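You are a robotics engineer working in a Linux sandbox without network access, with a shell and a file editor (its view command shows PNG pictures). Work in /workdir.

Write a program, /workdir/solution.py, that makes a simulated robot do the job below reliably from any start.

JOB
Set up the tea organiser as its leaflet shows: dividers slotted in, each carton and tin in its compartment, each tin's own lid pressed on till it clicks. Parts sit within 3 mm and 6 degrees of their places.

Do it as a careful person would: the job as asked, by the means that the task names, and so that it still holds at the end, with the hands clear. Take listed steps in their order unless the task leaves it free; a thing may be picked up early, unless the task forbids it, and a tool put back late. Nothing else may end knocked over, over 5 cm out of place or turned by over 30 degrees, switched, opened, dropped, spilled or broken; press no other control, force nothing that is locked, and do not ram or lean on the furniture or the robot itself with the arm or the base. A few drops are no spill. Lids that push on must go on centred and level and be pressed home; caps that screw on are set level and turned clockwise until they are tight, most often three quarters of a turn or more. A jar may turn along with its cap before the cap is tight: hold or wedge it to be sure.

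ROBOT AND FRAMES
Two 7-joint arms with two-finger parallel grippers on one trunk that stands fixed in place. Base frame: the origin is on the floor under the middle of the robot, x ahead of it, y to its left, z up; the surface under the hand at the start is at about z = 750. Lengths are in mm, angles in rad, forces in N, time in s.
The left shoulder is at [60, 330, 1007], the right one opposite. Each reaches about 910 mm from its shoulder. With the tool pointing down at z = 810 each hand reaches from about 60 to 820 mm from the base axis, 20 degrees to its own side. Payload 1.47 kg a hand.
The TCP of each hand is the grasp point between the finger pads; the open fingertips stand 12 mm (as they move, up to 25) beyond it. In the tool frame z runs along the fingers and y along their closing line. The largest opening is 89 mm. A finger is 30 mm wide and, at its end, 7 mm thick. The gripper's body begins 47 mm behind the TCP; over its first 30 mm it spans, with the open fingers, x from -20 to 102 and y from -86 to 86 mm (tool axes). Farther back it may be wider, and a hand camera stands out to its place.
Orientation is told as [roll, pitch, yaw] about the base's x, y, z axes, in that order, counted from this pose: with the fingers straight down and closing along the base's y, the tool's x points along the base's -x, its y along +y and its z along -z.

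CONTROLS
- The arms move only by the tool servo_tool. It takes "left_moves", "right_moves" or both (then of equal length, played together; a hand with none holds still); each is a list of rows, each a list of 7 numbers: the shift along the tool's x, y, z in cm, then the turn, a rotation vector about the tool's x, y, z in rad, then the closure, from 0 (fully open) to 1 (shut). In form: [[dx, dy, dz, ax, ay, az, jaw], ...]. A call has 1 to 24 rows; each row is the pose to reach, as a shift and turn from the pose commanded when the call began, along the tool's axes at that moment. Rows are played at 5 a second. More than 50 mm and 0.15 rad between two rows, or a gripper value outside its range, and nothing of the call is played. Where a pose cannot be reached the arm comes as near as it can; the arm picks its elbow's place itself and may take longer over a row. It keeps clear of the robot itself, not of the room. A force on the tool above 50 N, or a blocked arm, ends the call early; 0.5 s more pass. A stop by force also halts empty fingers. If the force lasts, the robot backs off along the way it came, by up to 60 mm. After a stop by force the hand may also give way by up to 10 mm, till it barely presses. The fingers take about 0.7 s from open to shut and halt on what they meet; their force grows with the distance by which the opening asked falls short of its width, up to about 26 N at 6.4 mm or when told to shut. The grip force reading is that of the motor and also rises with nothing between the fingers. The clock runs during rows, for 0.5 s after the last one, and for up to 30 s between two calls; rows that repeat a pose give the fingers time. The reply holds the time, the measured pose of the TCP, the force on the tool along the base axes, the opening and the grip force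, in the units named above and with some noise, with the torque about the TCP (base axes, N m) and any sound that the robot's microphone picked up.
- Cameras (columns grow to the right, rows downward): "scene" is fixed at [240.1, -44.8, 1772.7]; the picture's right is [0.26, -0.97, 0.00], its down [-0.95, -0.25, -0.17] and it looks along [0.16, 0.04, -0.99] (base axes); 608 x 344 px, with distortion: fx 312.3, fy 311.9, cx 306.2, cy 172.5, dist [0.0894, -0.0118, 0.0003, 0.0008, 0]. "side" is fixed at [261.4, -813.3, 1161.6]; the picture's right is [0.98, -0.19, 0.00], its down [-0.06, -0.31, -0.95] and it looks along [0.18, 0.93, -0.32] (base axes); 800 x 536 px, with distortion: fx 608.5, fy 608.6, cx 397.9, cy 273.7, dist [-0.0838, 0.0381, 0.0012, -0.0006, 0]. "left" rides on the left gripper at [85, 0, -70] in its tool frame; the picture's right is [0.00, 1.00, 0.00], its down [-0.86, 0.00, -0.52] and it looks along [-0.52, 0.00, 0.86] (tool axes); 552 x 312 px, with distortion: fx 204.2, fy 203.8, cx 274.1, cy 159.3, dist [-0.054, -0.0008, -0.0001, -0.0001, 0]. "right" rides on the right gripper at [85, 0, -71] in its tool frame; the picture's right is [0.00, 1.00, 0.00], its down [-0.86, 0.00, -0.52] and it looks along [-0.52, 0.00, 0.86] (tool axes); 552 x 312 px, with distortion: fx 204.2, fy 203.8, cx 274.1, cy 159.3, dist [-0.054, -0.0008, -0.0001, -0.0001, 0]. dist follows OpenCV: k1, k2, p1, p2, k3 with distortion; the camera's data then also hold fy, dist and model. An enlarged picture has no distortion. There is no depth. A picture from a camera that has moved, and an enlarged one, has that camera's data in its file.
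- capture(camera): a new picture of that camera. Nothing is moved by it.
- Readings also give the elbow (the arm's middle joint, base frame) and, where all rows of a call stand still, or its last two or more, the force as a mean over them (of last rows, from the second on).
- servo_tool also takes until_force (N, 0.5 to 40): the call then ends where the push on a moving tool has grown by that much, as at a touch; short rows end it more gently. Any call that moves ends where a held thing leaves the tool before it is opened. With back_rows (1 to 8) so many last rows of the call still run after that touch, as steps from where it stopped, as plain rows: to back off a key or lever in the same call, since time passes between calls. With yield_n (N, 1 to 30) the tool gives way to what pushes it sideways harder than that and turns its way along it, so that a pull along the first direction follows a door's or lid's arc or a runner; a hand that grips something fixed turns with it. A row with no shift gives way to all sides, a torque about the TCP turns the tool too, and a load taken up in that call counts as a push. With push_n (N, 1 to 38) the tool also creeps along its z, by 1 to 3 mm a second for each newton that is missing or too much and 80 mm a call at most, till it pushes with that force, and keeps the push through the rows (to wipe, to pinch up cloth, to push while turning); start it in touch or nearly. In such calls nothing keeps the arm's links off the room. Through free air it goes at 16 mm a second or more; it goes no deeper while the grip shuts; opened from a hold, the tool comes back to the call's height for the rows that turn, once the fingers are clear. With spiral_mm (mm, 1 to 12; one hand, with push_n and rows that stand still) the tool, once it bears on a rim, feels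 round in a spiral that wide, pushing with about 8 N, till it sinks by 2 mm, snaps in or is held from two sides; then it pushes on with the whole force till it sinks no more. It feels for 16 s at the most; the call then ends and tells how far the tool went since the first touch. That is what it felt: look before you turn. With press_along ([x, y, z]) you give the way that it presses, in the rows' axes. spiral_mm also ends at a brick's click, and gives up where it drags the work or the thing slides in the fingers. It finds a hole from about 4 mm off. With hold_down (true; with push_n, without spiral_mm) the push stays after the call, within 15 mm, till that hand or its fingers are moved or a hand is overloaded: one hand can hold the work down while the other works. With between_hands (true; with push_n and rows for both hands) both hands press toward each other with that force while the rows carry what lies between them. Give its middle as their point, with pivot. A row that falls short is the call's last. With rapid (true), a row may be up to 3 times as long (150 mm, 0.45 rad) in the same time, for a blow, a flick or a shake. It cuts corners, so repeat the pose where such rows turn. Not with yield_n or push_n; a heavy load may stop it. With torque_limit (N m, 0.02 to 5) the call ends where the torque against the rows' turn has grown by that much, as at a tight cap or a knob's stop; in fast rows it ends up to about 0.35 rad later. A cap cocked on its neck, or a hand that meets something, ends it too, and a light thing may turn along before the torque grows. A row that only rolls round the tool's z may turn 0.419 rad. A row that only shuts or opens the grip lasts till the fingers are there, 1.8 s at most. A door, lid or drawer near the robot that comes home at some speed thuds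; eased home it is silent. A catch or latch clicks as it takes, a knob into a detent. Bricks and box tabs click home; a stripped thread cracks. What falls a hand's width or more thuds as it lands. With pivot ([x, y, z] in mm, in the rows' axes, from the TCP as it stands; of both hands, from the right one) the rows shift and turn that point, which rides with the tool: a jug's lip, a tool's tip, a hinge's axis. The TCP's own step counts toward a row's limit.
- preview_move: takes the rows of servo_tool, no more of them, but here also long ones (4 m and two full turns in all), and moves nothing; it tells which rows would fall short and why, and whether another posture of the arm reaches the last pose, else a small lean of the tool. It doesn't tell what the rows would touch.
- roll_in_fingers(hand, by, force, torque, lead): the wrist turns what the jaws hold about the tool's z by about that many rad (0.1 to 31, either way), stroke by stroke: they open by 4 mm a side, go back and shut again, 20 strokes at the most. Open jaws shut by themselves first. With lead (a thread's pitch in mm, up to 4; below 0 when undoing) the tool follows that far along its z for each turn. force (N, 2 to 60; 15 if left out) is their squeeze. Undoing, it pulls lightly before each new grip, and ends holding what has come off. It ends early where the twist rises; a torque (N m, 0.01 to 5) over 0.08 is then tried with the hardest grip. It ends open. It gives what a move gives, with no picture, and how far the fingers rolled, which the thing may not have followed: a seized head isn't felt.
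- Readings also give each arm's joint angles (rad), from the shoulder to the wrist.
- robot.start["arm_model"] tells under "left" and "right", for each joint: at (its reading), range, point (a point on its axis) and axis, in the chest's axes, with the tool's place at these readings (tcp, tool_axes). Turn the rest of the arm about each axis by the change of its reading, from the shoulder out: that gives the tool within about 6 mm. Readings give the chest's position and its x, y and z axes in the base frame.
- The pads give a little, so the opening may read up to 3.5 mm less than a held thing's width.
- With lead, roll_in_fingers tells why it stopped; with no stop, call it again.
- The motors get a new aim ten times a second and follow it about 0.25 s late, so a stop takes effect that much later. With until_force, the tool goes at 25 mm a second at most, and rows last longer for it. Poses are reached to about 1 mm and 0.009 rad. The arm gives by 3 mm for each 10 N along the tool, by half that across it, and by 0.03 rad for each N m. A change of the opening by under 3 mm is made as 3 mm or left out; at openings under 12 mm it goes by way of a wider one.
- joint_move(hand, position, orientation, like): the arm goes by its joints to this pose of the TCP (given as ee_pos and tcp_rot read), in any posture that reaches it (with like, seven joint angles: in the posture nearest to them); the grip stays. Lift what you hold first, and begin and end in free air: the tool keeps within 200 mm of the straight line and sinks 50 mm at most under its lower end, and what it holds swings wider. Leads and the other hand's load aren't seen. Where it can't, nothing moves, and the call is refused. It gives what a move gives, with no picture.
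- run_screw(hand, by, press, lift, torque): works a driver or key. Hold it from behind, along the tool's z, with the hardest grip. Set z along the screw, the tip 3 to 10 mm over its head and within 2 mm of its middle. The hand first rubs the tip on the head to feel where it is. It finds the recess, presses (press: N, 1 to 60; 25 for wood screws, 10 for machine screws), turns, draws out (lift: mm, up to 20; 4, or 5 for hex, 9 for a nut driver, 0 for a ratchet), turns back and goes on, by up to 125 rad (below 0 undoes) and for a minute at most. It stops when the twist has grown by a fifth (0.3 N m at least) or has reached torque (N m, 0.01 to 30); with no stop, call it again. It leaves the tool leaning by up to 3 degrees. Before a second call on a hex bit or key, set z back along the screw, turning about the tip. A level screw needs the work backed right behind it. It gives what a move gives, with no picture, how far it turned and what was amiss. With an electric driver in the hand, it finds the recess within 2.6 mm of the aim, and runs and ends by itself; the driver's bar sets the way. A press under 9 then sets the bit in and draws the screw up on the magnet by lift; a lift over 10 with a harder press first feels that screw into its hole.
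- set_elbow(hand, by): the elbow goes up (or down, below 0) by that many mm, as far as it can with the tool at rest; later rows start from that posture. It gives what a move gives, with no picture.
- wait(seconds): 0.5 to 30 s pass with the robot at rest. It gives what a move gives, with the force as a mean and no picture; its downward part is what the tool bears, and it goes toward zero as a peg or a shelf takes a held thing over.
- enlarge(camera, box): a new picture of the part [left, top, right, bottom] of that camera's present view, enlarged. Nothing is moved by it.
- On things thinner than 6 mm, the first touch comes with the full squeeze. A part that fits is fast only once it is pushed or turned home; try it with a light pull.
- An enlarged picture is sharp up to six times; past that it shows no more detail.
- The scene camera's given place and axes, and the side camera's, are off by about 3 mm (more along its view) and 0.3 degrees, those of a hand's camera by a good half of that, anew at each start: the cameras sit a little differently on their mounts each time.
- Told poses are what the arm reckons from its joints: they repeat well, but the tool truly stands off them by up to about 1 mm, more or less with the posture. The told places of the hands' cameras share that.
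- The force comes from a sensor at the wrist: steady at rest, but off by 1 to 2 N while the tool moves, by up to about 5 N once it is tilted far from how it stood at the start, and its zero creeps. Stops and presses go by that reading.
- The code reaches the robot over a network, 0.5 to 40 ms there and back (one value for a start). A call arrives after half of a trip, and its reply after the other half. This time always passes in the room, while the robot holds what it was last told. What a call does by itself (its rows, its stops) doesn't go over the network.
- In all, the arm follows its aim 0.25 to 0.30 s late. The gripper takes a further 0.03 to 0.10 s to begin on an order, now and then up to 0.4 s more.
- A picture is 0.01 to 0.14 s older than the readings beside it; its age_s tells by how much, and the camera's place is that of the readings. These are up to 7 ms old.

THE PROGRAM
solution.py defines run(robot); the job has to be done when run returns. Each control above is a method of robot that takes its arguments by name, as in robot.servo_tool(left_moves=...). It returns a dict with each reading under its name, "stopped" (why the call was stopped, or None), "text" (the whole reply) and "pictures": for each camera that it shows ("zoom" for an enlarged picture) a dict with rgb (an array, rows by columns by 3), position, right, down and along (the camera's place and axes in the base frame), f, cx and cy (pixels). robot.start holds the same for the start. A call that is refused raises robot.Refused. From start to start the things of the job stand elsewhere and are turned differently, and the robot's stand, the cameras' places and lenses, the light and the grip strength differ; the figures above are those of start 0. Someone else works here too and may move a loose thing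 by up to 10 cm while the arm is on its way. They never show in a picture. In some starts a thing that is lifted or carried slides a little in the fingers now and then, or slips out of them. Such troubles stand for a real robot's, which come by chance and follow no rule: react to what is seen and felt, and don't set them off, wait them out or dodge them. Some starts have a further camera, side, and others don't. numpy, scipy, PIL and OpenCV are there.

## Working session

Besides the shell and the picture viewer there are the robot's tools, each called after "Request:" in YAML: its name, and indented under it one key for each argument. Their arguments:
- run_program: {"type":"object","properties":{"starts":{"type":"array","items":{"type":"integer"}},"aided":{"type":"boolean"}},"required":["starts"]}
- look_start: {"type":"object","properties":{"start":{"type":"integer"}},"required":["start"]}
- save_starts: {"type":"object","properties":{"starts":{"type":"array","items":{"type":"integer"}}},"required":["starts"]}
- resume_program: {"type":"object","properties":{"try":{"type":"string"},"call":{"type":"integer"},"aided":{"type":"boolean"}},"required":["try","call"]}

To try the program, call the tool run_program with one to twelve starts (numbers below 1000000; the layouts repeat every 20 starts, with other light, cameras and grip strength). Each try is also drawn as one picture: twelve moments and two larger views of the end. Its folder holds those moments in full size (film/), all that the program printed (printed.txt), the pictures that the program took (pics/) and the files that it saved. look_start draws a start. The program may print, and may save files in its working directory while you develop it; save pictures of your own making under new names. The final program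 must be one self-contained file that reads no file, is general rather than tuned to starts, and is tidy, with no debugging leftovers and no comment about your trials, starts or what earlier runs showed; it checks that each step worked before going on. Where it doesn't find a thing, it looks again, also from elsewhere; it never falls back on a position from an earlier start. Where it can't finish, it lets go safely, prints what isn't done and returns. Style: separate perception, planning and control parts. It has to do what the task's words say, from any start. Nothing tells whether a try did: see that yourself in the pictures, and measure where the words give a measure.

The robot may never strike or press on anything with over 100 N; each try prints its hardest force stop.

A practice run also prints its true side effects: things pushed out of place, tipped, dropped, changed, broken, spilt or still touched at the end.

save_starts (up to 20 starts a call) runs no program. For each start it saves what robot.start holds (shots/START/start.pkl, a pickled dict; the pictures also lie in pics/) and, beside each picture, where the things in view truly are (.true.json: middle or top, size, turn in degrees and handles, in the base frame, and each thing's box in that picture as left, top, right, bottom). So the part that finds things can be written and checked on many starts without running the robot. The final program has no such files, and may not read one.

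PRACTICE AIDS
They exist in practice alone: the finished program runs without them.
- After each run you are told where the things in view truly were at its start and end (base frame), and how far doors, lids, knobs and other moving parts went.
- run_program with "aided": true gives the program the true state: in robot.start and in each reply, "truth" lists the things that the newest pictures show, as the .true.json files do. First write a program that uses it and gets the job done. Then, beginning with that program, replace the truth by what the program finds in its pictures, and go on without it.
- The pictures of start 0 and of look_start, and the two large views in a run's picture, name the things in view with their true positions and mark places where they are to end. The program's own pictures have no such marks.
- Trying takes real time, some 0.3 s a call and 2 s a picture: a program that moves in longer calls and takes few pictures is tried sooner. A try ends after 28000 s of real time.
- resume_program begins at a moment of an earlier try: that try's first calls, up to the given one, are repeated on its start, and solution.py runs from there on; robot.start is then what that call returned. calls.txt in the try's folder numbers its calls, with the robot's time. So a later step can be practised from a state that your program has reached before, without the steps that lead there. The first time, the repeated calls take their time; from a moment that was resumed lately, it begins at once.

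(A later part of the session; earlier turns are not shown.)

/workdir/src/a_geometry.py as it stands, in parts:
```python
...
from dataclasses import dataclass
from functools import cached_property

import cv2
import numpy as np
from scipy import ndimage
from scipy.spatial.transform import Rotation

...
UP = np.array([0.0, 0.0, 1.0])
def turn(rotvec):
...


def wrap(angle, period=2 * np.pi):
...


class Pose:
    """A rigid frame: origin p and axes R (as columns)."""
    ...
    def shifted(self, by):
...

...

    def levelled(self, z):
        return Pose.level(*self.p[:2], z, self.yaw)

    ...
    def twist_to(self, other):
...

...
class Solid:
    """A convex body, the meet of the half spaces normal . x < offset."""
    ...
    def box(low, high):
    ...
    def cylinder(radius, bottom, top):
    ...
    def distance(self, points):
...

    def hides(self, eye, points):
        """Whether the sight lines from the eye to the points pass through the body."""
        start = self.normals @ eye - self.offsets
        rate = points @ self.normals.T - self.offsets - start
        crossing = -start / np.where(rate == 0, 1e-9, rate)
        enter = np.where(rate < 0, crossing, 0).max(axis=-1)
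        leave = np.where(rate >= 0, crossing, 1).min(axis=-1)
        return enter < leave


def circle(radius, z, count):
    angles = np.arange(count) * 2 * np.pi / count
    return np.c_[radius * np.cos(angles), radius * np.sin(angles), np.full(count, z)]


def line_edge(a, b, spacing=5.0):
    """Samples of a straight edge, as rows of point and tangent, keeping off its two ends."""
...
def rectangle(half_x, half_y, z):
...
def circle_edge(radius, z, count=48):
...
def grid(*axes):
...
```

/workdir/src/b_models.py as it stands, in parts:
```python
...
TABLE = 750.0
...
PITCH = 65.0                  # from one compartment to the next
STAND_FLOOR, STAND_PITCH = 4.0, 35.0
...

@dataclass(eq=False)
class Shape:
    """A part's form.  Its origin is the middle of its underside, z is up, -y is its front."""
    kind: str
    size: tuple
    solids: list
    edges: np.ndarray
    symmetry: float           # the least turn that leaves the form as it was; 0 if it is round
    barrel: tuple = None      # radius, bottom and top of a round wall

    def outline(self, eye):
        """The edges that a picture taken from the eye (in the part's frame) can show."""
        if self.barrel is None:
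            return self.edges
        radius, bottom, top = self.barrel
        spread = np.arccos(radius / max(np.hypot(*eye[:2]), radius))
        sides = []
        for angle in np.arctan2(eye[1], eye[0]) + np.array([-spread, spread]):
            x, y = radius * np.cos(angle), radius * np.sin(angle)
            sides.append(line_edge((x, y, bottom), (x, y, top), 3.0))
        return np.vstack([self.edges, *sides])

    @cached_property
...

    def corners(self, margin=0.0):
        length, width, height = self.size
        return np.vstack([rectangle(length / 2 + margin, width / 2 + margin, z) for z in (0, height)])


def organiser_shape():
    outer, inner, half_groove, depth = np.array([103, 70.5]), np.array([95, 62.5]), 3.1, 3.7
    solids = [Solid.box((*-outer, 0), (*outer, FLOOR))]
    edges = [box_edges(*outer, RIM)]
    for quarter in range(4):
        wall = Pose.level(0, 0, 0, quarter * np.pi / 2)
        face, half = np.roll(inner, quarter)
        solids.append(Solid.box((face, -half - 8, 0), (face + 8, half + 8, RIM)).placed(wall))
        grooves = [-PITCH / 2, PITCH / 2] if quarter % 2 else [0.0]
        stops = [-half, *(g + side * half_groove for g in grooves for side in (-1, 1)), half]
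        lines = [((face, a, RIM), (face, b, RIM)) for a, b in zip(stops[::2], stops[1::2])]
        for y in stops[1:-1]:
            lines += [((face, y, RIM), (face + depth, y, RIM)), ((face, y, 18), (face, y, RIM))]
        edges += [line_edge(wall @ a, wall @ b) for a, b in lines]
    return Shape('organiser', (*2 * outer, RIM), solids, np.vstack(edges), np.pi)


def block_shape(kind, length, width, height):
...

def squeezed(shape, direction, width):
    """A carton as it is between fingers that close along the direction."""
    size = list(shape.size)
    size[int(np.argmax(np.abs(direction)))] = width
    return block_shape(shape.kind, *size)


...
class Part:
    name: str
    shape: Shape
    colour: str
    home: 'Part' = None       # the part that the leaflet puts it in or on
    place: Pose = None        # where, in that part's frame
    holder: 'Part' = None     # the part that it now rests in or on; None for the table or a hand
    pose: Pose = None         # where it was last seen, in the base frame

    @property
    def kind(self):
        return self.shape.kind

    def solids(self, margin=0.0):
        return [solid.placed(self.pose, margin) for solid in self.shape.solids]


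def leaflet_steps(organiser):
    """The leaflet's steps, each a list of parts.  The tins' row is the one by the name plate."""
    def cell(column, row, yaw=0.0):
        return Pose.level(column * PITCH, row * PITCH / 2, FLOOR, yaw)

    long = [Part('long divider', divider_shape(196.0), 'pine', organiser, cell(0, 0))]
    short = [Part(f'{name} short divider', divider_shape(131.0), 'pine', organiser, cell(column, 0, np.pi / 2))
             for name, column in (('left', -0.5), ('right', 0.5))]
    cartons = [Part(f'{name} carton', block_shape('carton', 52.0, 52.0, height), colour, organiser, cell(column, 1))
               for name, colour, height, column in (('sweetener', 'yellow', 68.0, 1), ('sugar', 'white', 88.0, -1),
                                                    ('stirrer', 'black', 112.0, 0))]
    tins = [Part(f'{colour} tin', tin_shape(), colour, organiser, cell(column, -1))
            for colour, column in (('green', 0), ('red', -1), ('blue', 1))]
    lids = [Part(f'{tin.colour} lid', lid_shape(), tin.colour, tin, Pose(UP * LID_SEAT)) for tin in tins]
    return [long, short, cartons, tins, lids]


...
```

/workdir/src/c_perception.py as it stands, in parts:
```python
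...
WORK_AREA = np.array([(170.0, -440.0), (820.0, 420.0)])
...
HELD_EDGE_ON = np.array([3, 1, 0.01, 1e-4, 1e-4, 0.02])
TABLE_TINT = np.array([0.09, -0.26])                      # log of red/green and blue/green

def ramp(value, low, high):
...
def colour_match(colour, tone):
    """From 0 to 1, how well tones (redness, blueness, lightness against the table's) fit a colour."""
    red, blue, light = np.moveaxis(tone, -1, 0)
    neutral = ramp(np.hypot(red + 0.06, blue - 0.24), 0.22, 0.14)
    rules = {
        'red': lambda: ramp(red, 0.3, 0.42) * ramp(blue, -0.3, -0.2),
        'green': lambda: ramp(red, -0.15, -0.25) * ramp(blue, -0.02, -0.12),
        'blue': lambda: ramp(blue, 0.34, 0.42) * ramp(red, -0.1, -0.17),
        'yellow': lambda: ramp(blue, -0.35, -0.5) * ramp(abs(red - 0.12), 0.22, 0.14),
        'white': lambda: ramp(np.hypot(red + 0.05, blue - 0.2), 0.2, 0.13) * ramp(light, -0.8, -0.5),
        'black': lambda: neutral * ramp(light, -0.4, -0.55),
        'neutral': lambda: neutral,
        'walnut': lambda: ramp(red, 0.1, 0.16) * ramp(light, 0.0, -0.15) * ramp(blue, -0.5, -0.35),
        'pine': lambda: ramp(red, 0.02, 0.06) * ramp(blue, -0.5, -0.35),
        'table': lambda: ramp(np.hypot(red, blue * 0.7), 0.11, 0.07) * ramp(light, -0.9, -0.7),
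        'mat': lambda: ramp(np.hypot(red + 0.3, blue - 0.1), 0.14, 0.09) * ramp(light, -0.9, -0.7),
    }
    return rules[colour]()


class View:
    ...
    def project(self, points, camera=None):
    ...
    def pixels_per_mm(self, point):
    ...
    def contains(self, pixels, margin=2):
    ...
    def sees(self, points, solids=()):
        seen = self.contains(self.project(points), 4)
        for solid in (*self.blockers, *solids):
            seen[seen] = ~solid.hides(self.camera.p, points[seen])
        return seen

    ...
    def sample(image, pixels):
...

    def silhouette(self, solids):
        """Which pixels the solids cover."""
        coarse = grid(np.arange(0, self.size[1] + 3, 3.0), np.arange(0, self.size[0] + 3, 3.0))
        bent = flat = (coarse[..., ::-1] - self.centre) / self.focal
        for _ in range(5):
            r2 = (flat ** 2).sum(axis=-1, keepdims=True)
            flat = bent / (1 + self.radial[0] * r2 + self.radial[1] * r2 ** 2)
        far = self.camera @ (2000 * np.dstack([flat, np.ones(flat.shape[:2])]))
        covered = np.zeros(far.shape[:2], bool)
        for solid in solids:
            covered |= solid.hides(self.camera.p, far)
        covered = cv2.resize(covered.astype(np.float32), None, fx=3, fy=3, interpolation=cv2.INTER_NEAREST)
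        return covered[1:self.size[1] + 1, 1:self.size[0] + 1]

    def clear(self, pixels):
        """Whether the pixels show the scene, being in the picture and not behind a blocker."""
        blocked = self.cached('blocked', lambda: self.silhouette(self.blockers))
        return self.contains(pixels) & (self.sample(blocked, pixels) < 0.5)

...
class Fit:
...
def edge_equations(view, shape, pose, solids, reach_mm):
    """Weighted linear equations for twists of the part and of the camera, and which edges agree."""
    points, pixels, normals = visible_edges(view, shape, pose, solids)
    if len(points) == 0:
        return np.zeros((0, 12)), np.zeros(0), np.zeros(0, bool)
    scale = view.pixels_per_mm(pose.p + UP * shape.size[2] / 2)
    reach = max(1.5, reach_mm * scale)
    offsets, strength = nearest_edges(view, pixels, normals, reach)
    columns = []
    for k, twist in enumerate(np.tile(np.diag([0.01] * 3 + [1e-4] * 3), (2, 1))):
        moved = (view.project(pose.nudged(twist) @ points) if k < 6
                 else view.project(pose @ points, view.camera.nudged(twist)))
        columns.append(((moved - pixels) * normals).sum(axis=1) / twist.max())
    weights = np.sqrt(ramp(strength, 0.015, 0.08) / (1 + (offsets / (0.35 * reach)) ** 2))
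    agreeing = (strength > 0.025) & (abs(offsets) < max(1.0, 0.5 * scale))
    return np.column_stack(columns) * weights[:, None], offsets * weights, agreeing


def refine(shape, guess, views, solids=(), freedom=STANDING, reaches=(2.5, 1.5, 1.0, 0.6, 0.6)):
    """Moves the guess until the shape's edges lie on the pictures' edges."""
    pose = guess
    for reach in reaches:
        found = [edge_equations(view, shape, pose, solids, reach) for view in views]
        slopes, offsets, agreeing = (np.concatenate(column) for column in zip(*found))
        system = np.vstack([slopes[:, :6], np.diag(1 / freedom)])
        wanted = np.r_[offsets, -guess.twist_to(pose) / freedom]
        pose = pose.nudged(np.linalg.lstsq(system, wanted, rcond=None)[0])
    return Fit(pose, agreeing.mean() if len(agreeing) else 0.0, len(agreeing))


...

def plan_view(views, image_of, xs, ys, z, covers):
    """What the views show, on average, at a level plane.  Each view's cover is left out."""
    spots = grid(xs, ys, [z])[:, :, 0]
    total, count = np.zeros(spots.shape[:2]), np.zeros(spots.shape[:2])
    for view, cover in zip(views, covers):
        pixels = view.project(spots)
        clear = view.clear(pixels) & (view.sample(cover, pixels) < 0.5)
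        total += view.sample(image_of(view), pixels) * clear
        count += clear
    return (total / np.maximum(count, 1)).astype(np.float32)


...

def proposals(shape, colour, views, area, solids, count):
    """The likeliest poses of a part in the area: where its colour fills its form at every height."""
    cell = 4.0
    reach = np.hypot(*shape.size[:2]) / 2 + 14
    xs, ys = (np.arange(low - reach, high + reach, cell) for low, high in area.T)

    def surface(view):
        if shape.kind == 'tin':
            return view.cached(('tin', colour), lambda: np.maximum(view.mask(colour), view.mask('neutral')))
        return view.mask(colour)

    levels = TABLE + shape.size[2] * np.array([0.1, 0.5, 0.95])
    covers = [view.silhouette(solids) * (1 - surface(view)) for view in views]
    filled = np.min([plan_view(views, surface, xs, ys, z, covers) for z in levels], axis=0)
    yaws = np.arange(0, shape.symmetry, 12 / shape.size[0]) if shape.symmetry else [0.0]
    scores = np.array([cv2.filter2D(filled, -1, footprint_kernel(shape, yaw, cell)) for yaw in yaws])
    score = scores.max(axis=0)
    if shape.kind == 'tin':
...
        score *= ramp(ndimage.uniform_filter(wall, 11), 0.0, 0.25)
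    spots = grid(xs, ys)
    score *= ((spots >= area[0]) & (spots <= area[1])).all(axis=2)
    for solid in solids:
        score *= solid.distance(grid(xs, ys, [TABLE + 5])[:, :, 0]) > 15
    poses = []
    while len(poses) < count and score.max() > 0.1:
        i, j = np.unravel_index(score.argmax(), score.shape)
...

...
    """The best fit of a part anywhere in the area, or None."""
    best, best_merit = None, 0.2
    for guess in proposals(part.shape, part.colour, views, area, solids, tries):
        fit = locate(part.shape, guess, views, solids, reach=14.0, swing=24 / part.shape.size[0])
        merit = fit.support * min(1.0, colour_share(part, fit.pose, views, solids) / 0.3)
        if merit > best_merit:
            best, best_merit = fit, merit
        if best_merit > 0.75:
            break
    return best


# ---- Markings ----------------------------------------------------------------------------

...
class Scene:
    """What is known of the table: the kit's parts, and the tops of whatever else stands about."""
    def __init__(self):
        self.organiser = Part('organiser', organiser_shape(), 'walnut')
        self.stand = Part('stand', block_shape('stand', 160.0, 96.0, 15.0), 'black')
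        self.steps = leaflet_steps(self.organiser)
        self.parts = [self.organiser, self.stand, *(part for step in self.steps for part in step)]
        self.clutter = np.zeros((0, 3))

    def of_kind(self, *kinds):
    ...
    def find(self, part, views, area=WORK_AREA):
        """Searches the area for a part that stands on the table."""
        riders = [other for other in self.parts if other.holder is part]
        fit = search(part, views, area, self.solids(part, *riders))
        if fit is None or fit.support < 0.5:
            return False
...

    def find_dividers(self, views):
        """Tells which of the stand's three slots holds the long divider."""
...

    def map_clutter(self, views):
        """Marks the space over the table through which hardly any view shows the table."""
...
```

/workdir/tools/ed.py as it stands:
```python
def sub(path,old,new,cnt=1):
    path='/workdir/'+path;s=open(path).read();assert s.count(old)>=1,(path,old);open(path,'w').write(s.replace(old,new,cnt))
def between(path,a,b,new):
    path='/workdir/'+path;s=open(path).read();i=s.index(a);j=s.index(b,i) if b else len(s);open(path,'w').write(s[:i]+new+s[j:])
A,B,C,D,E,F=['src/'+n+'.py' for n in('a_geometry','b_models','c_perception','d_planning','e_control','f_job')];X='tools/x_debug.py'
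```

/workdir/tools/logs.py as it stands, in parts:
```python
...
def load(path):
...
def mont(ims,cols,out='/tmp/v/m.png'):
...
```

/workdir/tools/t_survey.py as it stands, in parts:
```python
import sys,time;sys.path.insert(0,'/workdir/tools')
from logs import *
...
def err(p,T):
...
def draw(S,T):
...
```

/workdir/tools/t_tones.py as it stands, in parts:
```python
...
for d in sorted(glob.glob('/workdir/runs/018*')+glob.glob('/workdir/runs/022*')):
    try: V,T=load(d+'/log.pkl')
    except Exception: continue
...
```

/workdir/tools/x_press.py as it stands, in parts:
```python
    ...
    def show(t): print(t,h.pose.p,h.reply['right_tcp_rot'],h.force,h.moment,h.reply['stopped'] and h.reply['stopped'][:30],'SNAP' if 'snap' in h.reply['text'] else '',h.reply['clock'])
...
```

View /tmp/v/m.png

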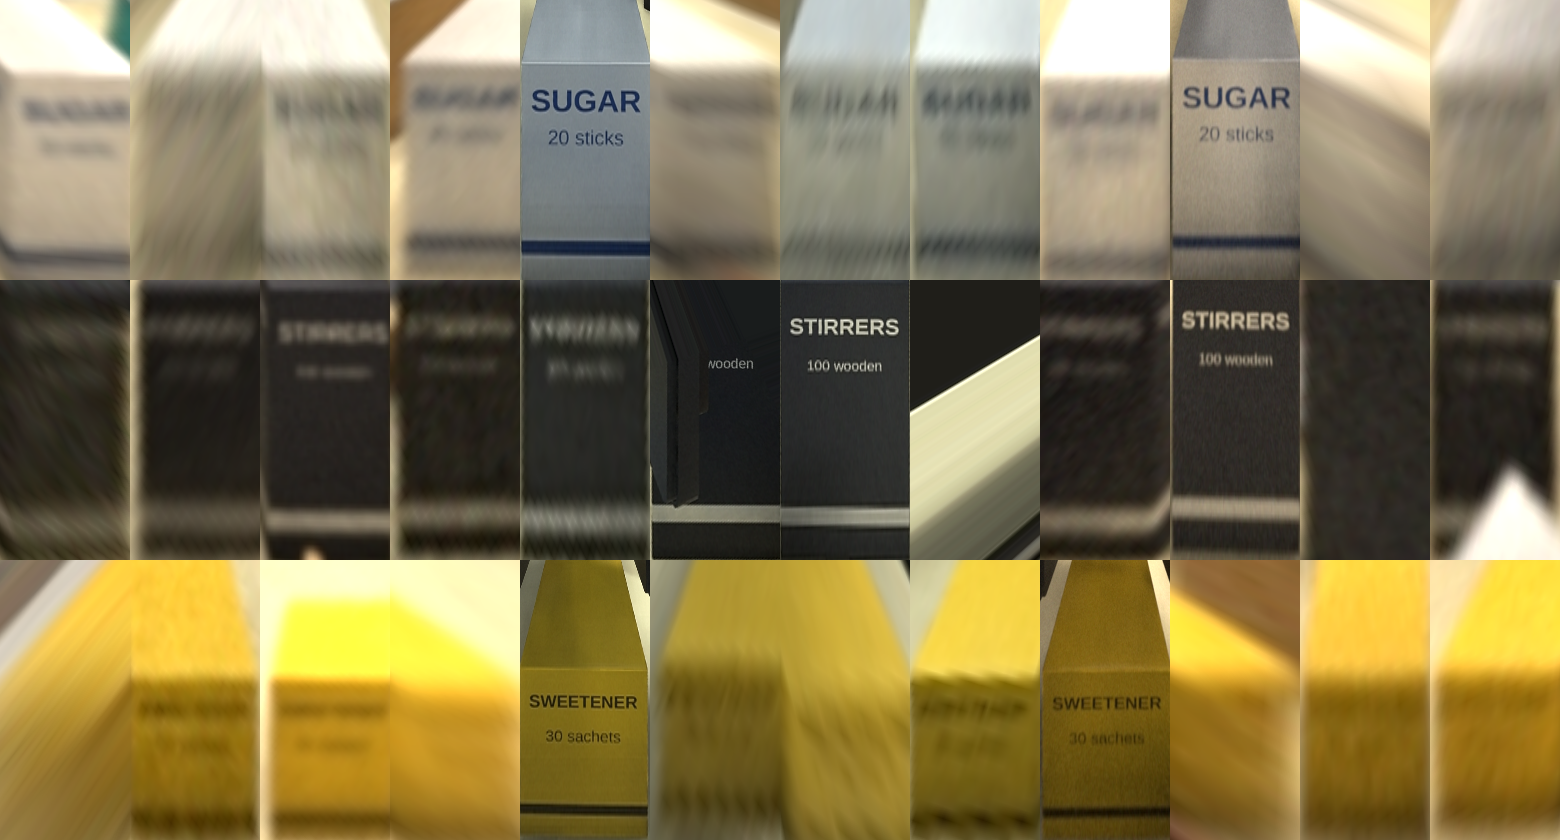

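```bash
cd /workdir && cp -r src /tmp/src_v1 && cd tools && python3 - <<'E'
from ed import *
# ---------------- geometry
sub(A,'''    def levelled(self, z):''','''    def backed(self, distance):
        """Drawn back against its own z."""
        return self.shifted(-distance * self.R[:, 2])

    def levelled(self, z):''')
between(A,"    def hides(self, eye, points):","def circle(",'''    def entry(self, eye, points):
        """Where the sight lines from the eye (0) to the points (1) enter the body; inf if they do not."""
        start = self.normals @ eye - self.offsets
        rate = points @ self.normals.T - self.offsets - start
        crossing = -start / np.where(rate == 0, 1e-9, rate)
        enter = np.where(rate < 0, crossing, 0).max(axis=-1)
        leave = np.where(rate >= 0, crossing, 1).min(axis=-1)
        return np.where(enter < leave, enter, np.inf)


def first_hit(solids, eye, points):
    """Where the sight lines from the eye (0) to the points (1) meet the first solid; 1 if none."""
    nearest = np.ones(points.shape[:-1])
    for solid in solids:
        nearest = np.minimum(nearest, solid.entry(eye, points))
    return nearest


def unit(vectors):
    return vectors / (np.linalg.norm(vectors, axis=-1, keepdims=True) + 1e-9)


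''')
# ---------------- models
sub(B,'''    barrel: tuple = None      # radius, bottom and top of a round wall
''','''    barrel: tuple = None      # radius, bottom and top of a round wall
    marks: np.ndarray = None  # rows of two points and a normal: unlike spots that tell up from down

    @property
    def middle(self):
        return UP * self.size[2] / 2
''')
between(B,"    def corners(self, margin=0.0):","def organiser_shape",'''    def skin(self, spacing):
        """Points all over the part's hull, and their normals scaled by the area that each stands for."""
        size = np.array(self.size)
        counts = np.maximum(np.round(size / spacing), 1)
        points, normals = [], []
        for axis, side in product(range(3), (-1, 1)):
            spans = [(np.arange(count) + 0.5) / count - 0.5 for count in counts]
            spans[axis] = [side / 2]
            face = grid(*spans).reshape(-1, 3) * size
            points.append(face)
            normals.append(np.tile(side * np.eye(3)[axis] * size.prod() / size[axis] / len(face), (len(face), 1)))
        points, normals = np.vstack(points), np.vstack(normals)
        if not self.symmetry:
            outward = unit(points[:, :2])
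            points[:, :2] = outward * abs(points[:, :2]).max(axis=1, keepdims=True)
            normals[:, :2] = outward * abs(normals[:, :2]).max(axis=1, keepdims=True)
        return points + self.middle, normals

    def corners(self, margin=0.0):
        length, width, height = self.size
        return np.vstack([rectangle(length / 2 + margin, width / 2 + margin, z) for z in (0, height)])


def marks_around(first, second, normal, count):
    """Marks given for the part's front, repeated at count places around it."""
    rows = np.stack(np.broadcast_arrays(first, second, normal), axis=-2).reshape(-1, 3, 3)
    return np.vstack([rows @ turn(UP * 2 * np.pi * k / count).T for k in range(count)])


''')
between(B,"def squeezed(","@dataclass(eq=False)\nclass Part",'''def stand_shape():
    shape = block_shape('stand', 160.0, 96.0, 15.0)
    stops = [-48.0, *(k * STAND_PITCH + side * 3.3 for k in (-1, 0, 1) for side in (-1, 1)), 48.0]
    shape.solids = [Solid.box((-80, -48, 0), (80, 48, STAND_FLOOR)),
                    *(Solid.box((-80, a, 0), (80, b, 15)) for a, b in zip(stops[::2], stops[1::2]))]
    return shape


def carton_shape(height):
    """The lettering near a carton's top tells its top from its bottom."""
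    shape = block_shape('carton', 52.0, 52.0, height)
    letters = grid(np.arange(-20, 19, 1.5), [-26], np.array([0.81, 0.83, 0.85]) * height)
    shape.marks = marks_around(letters, letters + (1.8, 0, 0), (0, -1, 0), 4)
    return shape


def squeezed(shape, direction, width):
    """A carton as it is between fingers that close along the direction."""
    size = list(shape.size)
    size[int(np.argmax(np.abs(direction)))] = width
    return block_shape(shape.kind, *size)


def divider_shape(length, notches, notch_heights):
    shape = block_shape('divider', length, 5.0, 36.0)
    ends = [line_edge((x, -1.8, 36), (x, 1.8, 36), 0.7) for x in (-length / 2, length / 2)]
    shape.edges = np.vstack([shape.edges, *ends])
    gaps = grid(notches, [-2.5], notch_heights)
    shape.marks = marks_around(gaps, gaps + (8, 0, 0), (0, -1, 0), 2)
    return shape


def tin_shape():
    solids = [Solid.cylinder(26.0, 0, 58.5), Solid.cylinder(24.8, 58.5, 65.0)]
    rings = ((26.0, 0), (26.0, 58.5), (24.85, 64.9), (23.9, 66.0), (22.3, 66.0))
    edges = np.vstack([circle_edge(*ring) for ring in rings])
    bare_neck = marks_around((0, -24.9, 62), (0, -26, 54), (0, -1, 0), 24)
    return Shape('tin', (52.0, 52.0, 66.0), solids, edges, 0.0, (26.0, 0, 58.5), bare_neck)


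def lid_shape():
    edges = np.vstack([circle_edge(*ring) for ring in ((27.0, 0.3), (26.25, 9.4), (24.9, 11.2))])
    hollow = marks_around((0, -24.5, 3), (0, -15, 9.5), (0, 0.5, -0.85), 24)
    return Shape('lid', (55.0, 55.0, 11.0), [Solid.cylinder(26.2, 0, 9.6)], edges, 0.0, None, hollow)


''')
sub(B,'''    def solids(self, margin=0.0):''','''    @property
    def upright(self):
        return self.pose.R[2, 2] > np.cos(0.07)

    def misfit(self):
        """The twist, along the part's axes, that would bring it to its place."""
        twist = self.pose.twist_to(self.home.pose @ self.place)
        twist[5] = wrap(twist[5], self.shape.symmetry) if self.shape.symmetry else twist[5] * (self.kind == 'tin')
        return twist

    def solids(self, margin=0.0):''')
between(B,"    long = [Part('long divider'","    tins = [",'''    long_shape = divider_shape(196.0, [-PITCH / 2, PITCH / 2], [24, 27, 30, 33])
    short_shape = divider_shape(131.0, [0], [3, 6, 9, 12])
    long = [Part('long divider', long_shape, 'pine', organiser, cell(0, 0))]
    short = [Part(f'{name} short divider', short_shape, 'pine', organiser, cell(column, 0, np.pi / 2))
             for name, column in (('left', -0.5), ('right', 0.5))]
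    cartons = [Part(f'{name} carton', carton_shape(height), colour, organiser, cell(column, 1))
               for name, colour, height, column in (('sweetener', 'yellow', 68.0, 1), ('sugar', 'white', 88.0, -1),
                                                    ('stirrer', 'black', 112.0, 0))]
''')
sub(A,"from functools import cached_property\n","from functools import cached_property\nfrom itertools import product\n")
# ---------------- perception
between(C,"    neutral = ramp(np.hypot(red + 0.06","    rules = {",'''    neutral = ramp(abs(red + 0.04), 0.13, 0.09) * ramp(abs(blue - 0.15), 0.23, 0.17)
    dark = ramp(light - 2.2 * blue, -0.95, -1.15)
''')
between(C,"        'white': lambda","        'walnut'",'''        'white': lambda: neutral * (1 - dark) * ramp(blue, 0.06, 0.11),
        'black': lambda: neutral * dark,
        'metal': lambda: neutral * ramp(blue, 0.06, 0.11),
''')
sub(C,"view.mask('neutral')","view.mask('metal')")
sub(C,'''        'pine': lambda: ramp(red, 0.02, 0.06) * ramp(blue, -0.5, -0.35),''','''        'pine': lambda: (ramp(red, 0.025, 0.055) * ramp(red + 0.12 * np.minimum(light, 0), 0.18, 0.12)
                         * ramp(abs(blue + 0.14), 0.34, 0.24)),''')
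sub(C,'''            seen[seen] = ~solid.hides(self.camera.p, points[seen])''','''            seen[seen] = solid.entry(self.camera.p, points[seen]) > 1''')
between(C,"    def silhouette(self, solids):","    def clear(self",'''    def depth(self, solids):
        """For each pixel, the depth of the nearest of the solids, or FAR."""
        coarse = grid(np.arange(0, self.size[1] + 3, 3.0), np.arange(0, self.size[0] + 3, 3.0))
        bent = flat = (coarse[..., ::-1] - self.centre) / self.focal
        for _ in range(5):
            r2 = (flat ** 2).sum(axis=-1, keepdims=True)
            flat = bent / (1 + self.radial[0] * r2 + self.radial[1] * r2 ** 2)
        ends = self.camera @ (FAR * np.dstack([flat, np.ones(flat.shape[:2])]))
        depth = (FAR * first_hit(solids, self.camera.p, ends)).astype(np.float32)
        return depth.repeat(3, axis=0).repeat(3, axis=1)[1:self.size[1] + 1, 1:self.size[0] + 1]

    def silhouette(self, solids):
        return (self.depth(solids) < FAR).astype(np.float32)

''')
sub(C,"TABLE_TINT = ","ANY_WAY = np.array([8, 8, 8, 0.2, 0.2, 0.2])\nFAR = 2000.0\nTABLE_TINT = ")
sub(C,'''    pose = guess
    for reach in reaches:
''','''    pose = guess
    prior = np.kron(np.eye(2), turn(-UP * guess.yaw) @ guess.R) / freedom[:, None]
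    for reach in reaches:
''')
sub(C,'''        system = np.vstack([slopes[:, :6], np.diag(1 / freedom)])
        wanted = np.r_[offsets, -guess.twist_to(pose) / freedom]''','''        system = np.vstack([slopes[:, :6], prior])
        wanted = np.r_[offsets, -prior @ guess.twist_to(pose)]''')
sub(C,"view.pixels_per_mm(pose.p + UP * shape.size[2] / 2)","view.pixels_per_mm(pose @ shape.middle)")
sub(C,"# ---- Markings -----",'''# ---- Searching for a part that may lie any way up, on anything ---------------------------

class Evidence:
    """What the views say about where a part lies among the known parts (the others)."""
    CELL = 2.0

    def __init__(self, part, views, area, others):
        self.views, self.area = views, area
        solids = [solid for other in others for solid in other.solids()]
        self.depths = [view.depth([*solids, *view.blockers]) for view in views]
        self.votes = [self.vote(part, view, others) for view in views]
        self.corner = area[0] - 100
        spots = grid(*(np.arange(low, high + 100, self.CELL) for low, high in zip(self.corner, area[1])), [TABLE])
        self.heights = TABLE + 1e5 * (1 - first_hit(solids, spots.mean(axis=(0, 1, 2)) + UP * 1e5, spots[:, :, 0]))
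        self.heights = ndimage.minimum_filter(self.heights, 2)
        length, width, height = part.shape.size
        self.spacing = np.sqrt((length * width + (length + width) * height) / 60)
        points, self.normals = part.shape.skin(self.spacing)
        self.points = points - part.shape.middle
        self.blur(self.spacing)

    @staticmethod
    def vote(part, view, others):
        """Per pixel: 1 for the part's colour, -1 for the table or a known part, between for all else."""
        explained = np.maximum(view.mask('table'), view.mask('mat'))
        for other in others:
            explained = np.maximum(explained, view.silhouette(other.solids()) * view.surface(other))
        own = view.surface(part)
        return own + (1 - own) * (0.2 - 1.2 * explained) - 0.9 * own * explained

    def blur(self, width):
        middle = np.array([*self.area.mean(axis=0), TABLE])
        self.blurred = [cv2.GaussianBlur(vote, (0, 0), max(0.5, width * view.pixels_per_mm(middle)))
                        for view, vote in zip(self.views, self.votes)]

    def votes_at(self, points):
        """For each view, its votes for the points; 0 for those that it does not show."""
        for view, vote, depth in zip(self.views, self.blurred, self.depths):
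            pixels = view.project(points)
            shown = (points - view.camera.p) @ view.camera.R[:, 2] < view.sample(depth, pixels) + 3
            yield view, view.sample(vote, pixels) * (shown & view.contains(pixels))

    def gaps(self, points):
        """How high the points are over the table or the known part under them."""
        cells = np.round((points[..., :2] - self.corner) / self.CELL).astype(int)
        cells = np.clip(cells, 0, np.array(self.heights.shape) - 1)
        return points[..., 2] - self.heights[cells[..., 0], cells[..., 1]]

    def merit(self, middles, axes):
        """For each pose: the votes over its outline's area, less for sinking in or floating."""
        points = middles[:, None] + self.points @ axes.transpose(0, 2, 1)
        total = 0.0
        for view, votes in self.votes_at(points):
            toward = (unit(view.camera.p - middles)[:, None] @ axes)[:, 0]
            total = total + (votes * np.maximum(toward @ self.normals.T, 0)).sum(axis=1)
        typical = len(self.views) * np.linalg.norm(self.normals, axis=1).sum() / 4
        gaps = self.gaps(points)
        return (total / typical - 0.15 * np.clip(-gaps - 1.5, 0, 10).mean(axis=1)
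                - 0.02 * np.maximum(gaps.min(axis=1) - self.spacing / 2, 0))


def likely_poses(shape, evidence, count):
    """Poses that fit the evidence, found by scattering many and improving the best at random."""
    random = np.random.default_rng(0)
    spots = random.uniform((*evidence.area[0], TABLE), (*evidence.area[1], TABLE + 150), (400, 400, 3))
    backing = sum(votes for _, votes in evidence.votes_at(spots)) - 0.01 * abs(evidence.gaps(spots) - 20)
    middles = spots.reshape(-1, 3)[np.argsort(-backing.ravel())[:2000]].repeat(10, axis=0)
    stances = Rotation.create_group('O').as_matrix()[random.integers(24, size=len(middles))]
    leans = random.normal(size=middles.shape) * (0.4, 0.4, 0) * random.integers(2, size=(len(middles), 1))
    axes = turn(leans) @ turn(np.outer(random.uniform(0, 2 * np.pi, len(middles)), UP)) @ stances
    merits = np.concatenate([evidence.merit(*batch) for batch in zip(np.split(middles, 10), np.split(axes, 10))])
    radius = np.linalg.norm(shape.size) / 2
    for step, keep in ((10.0, 160), (6.0, 100), (3.5, 50), (2.0, 25), (1.0, 12)):
        kept = distinct(shape, middles, axes, merits, keep, 2 * step + 4)
        middles, axes, rows = middles[kept], axes[kept], np.arange(len(kept))
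        evidence.blur(max(step / 2, evidence.spacing / 5))
        for _ in range(8):
            moves = random.normal(size=(len(kept), 16, 6)) * step * random.random((len(kept), 16, 1))
            moves[:, 0] = 0
            middles = (middles[:, None] + moves[..., :3]).reshape(-1, 3)
            levers = np.sqrt(radius ** 2 - np.square(shape.size) / 4)
            axes = axes.repeat(16, axis=0) @ turn(moves[..., 3:].reshape(-1, 3) / levers)
            merits = evidence.merit(middles, axes)
            best = merits.reshape(-1, 16).argmax(axis=1) + 16 * rows
            middles, axes, merits = middles[best], axes[best], merits[best]
    return [Pose(middles[k] - axes[k] @ shape.middle, axes[k])
            for k in distinct(shape, middles, axes, merits, count, 4.0)]


def distinct(shape, middles, axes, merits, count, gap):
    """The indices of the best poses that differ from each other by about the gap."""
    halves = np.array(shape.size) / 2
    spreads = (axes * halves) @ axes.transpose(0, 2, 1)
    features = np.c_[middles, spreads.reshape(-1, 9)]
    merits, kept = merits.copy(), []
    while len(kept) < count and np.isfinite(merits.max()):
        kept.append(merits.argmax())
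        merits[np.linalg.norm(features - features[kept[-1]], axis=1) < gap] = -np.inf
    return kept


def right_way_up(shape, pose, views, solids):
    """The pose or its upside-down twin, by the marks that show; in doubt the more upright one."""
    def clarity(pose):
        first, second, normals = shape.marks.transpose(1, 0, 2)
        first, second, normals = pose @ first, pose @ second, normals @ pose.R.T
        contrast, total = 0.0, 0.5
        for view in views:
            weights = np.maximum((unit(view.camera.p - first) * normals).sum(axis=1), 0) ** 4
            weights *= view.sees(first, solids) & view.sees(second, solids)
            colours = [np.log(view.sample(view.rgb, view.project(points)) + 20) for points in (first, second)]
            contrast += weights @ np.linalg.norm(colours[0] - colours[1], axis=1)
            total += weights.sum()
        return contrast / total + 0.1 * pose.R[2, 2]

    return max(pose, pose @ Pose(2 * shape.middle, np.diag([1, -1, -1])), key=clarity)


def search_any_way(part, views, area, others):
    """The best fit of a part in the area, however it lies."""
    shape, evidence = part.shape, Evidence(part, views, area, others)
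    solids = [solid for other in others for solid in other.solids(-0.25)]
    best, best_merit = None, 0.05
    for pose in likely_poses(shape, evidence, 5):
        for reaches in ((5.0, 3.5, 2.5, 2.5), (2.5, 1.5, 1.0, 0.6, 0.6)):
            fit = refine(shape, right_way_up(shape, pose, views, solids), views, solids, ANY_WAY, reaches)
            pose = fit.pose
        merit = fit.support * evidence.merit((pose @ shape.middle)[None], pose.R[None])[0]
        if merit > best_merit:
            best, best_merit = fit, merit
    return best


# ---- Markings -----''')
sub(C,'''    def depth(self, solids):''','''    def surface(self, part):
        """Which pixels look like the part."""
        mask = self.mask(part.colour)
        return np.maximum(mask, self.mask('metal')) if part.kind == 'tin' else mask

    def depth(self, solids):''')
between(C,"def proposals(shape","    yaws = np.arange(0, shape.symmetry",'''def proposals(part, views, area, solids, table, count):
    """The likeliest poses of a part in the area: where its colour fills its form at every height."""
    shape, cell = part.shape, 4.0
    reach = np.hypot(*shape.size[:2]) / 2 + 14
    xs, ys = (np.arange(low - reach, high + reach, cell) for low, high in area.T)
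    surfaces = [view.surface(part) for view in views]
    covers = [view.silhouette(solids) * (1 - surface) for view, surface in zip(views, surfaces)]
    levels = TABLE + shape.size[2] * np.array([0.1, 0.5, 0.95])
    filled = np.min([plan_view(views, surfaces, covers, xs, ys, z) for z in levels], axis=0)
''')
sub(C,"def plan_view(views, image_of, xs, ys, z, covers):","def plan_view(views, images, covers, xs, ys, z):")
sub(C,'''    """What the views show, on average, at a level plane.  Each view's cover is left out."""''','''    """What the views' images show, on average, at a level plane.  What is covered is left out."""''')
sub(C,"    for view, cover in zip(views, covers):","    for view, image, cover in zip(views, images, covers):")
sub(C,"view.sample(image_of(view), pixels)","view.sample(image, pixels)")
sub(C,"wall = plan_view(views, lambda view: view.mask(colour), xs, ys, levels[0], covers)","wall = plan_view(views, [view.mask(part.colour) for view in views], covers, xs, ys, levels[0])")
sub(C,'''    for solid in solids:
        score *= solid.distance(grid(xs, ys, [TABLE + 5])[:, :, 0]) > 15
''','''    feet = grid(xs, ys, [TABLE + 3])[:, :, 0]
    score *= table.distance(feet) < 10
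    for solid in solids:
        score *= solid.distance(feet) > 15
''')
sub(C,"def search(part, views, area, solids=(), tries=8):",'def search(part, views, area, solids, table):')
sub(C,'''    """The best fit of a part anywhere in the area, or None."""''','''    """The best fit of a part that stands on the table within the area, or None."""''')
sub(C,"proposals(part.shape, part.colour, views, area, solids, tries)","proposals(part, views, area, solids, table, 8)")
sub(C,"self.solids(part, *riders))","self.solids(part, *riders), self.table)")
sub(C,"Part('stand', block_shape('stand', 160.0, 96.0, 15.0), 'black')","Part('stand', stand_shape(), 'black')")
sub(C,'''        self.clutter = np.zeros((0, 3))
''','''        self.table = None         # the space over the table top, as a solid
        self.clutter = np.zeros((0, 3))
''')
between(C,"    def map_clutter(self, views):",None,'''    def find_table(self, views):
        """Outlines the table top, as far as it lies in the work area."""
        xs, ys = (np.arange(low - 60, high + 60, 5.0) for low, high in WORK_AREA.T)
        masks = [view.mask('table') for view in views]
        share = plan_view(views, masks, [0 * mask for mask in masks], xs, ys, TABLE)
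        patches, _ = ndimage.label(ndimage.binary_opening(share > 0.65, iterations=2))
        sizes = np.bincount(patches.ravel())
        sides = ConvexHull(grid(xs, ys)[(patches > 0) & (sizes[patches] > 0.05 * sizes[1:].max())]).equations
        self.table = Solid(sides * (1, 1, 0), -sides[:, 2])

    def map_clutter(self, views):
        """Marks the space over the table through which hardly any view shows the table."""
        cell, layer = 5.0, 13.0
        voxels = grid(*(np.arange(low, high + 60, cell) for low, high in WORK_AREA.T),
                      TABLE + np.arange(0, 105, layer))
        bare, count = np.zeros((2, *voxels.shape[:3]))
        for view in views:
            pixels = view.project(voxels)
            known = view.silhouette([solid for part in self.known() for solid in part.solids(4.0)])
            telling = view.clear(pixels) & (view.sample(known, pixels) < 0.5)
            bare += telling * view.sample(np.maximum(view.mask('table'), view.mask('mat')), pixels)
            count += telling
        filled = bare < 0.3 * count
        feet = ndimage.binary_opening(filled[:, :, 1] & (self.table.distance(voxels[:, :, 0]) < -15), iterations=2)
        filled &= ndimage.binary_dilation(feet, iterations=2)[..., None]
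        tops = voxels[:, :, 0].copy()
        tops[..., 2] = (filled * (voxels[..., 2] + layer / 2)).max(axis=2)
        self.clutter = tops[filled.any(axis=2)]
''')
sub(A,"from scipy.spatial.transform","from scipy.spatial import ConvexHull, cKDTree\nfrom scipy.spatial.transform")
E
cd ..; cat > tools/t_survey2.py <<'E'
import sys,glob,time;sys.path.insert(0,'/workdir/tools')
from logs import *
from t_survey import err,draw
ims=[]
for d in sys.argv[1:]:
    try: V,T=load(d+'/log.pkl')
    except Exception: continue
    vs=[v for v in V if v.table_tone is not None and v.call<14]
    S=Scene();S.find_table(vs);S.find(S.organiser,vs);t0=time.time();out=[]
    for p in sorted(S.of_kind('stand', 'lid', 'tin', 'carton'), key=lambda part: part.colour == 'white'):
        ok=S.find(p,vs);e=err(p,T)
        out.append('%s'%(ok if e is None else abs(e[:2]).max()))
    print(d[-7:],*out,'%.1f'%((time.time()-t0)))
    S.find_dividers(vs);S.map_clutter(vs);im=draw(S,T)
    G=grid(np.arange(160,860,4.),np.arange(-440,440,4.),[750.]).reshape(-1,3);G=G[abs(S.table.distance(G))<2]
    for q in G: cv2.circle(im,(int(440-q[1]),int(860-q[0])),1,(0,150,0),-1)
    ims.append(cv2.resize(im,None,fx=.55,fy=.55,interpolation=cv2.INTER_AREA))
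mont(ims,4)
E
python3 tools/t_survey2.py runs/018* runs/022*
```

```text
_start2 True 0.6 0.8 0.5 0.5 1.1 1.8 0.6 1.4 0.6 10.4
_start3 True 0.4 0.4 0.3 1.3 1.8 1.0 1.1 0.4 0.2 14.4
_start4 True 1.3 0.6 0.7 0.8 2.3 1.2 0.7 1.2 0.6 8.8
_start5 True 1.9 1.4 0.7 0.6 0.7 1.4 0.7 1.7 0.4 11.3
_start6 True 1.6 1.3 1.2 1.3 1.7 2.3 1.4 1.5 1.1 9.5
_start7 True 0.6 0.8 1.3 1.4 2.1 0.9 0.3 1.6 0.9 9.8
start11 True 1.1 1.0 1.2 1.2 1.2 0.3 1.3 0.7 0.1 8.5
start12 True 1.5 0.7 1.4 1.2 1.3 0.9 0.8 0.6 1.0 10.3
start13 True 1.4 1.0 0.9 0.8 1.2 0.3 0.5 0.9 0.8 9.2
start15 True 0.9 1.1 0.3 0.7 1.2 1.4 0.5 0.4 0.0 8.1
start18 True 2.0 1.7 1.8 2.5 2.0 1.7 0.9 0.4 1.1 11.2
_start9 True 2.2 1.5 1.4 0.9 0.7 0.7 0.7 0.9 0.5 9.7
```

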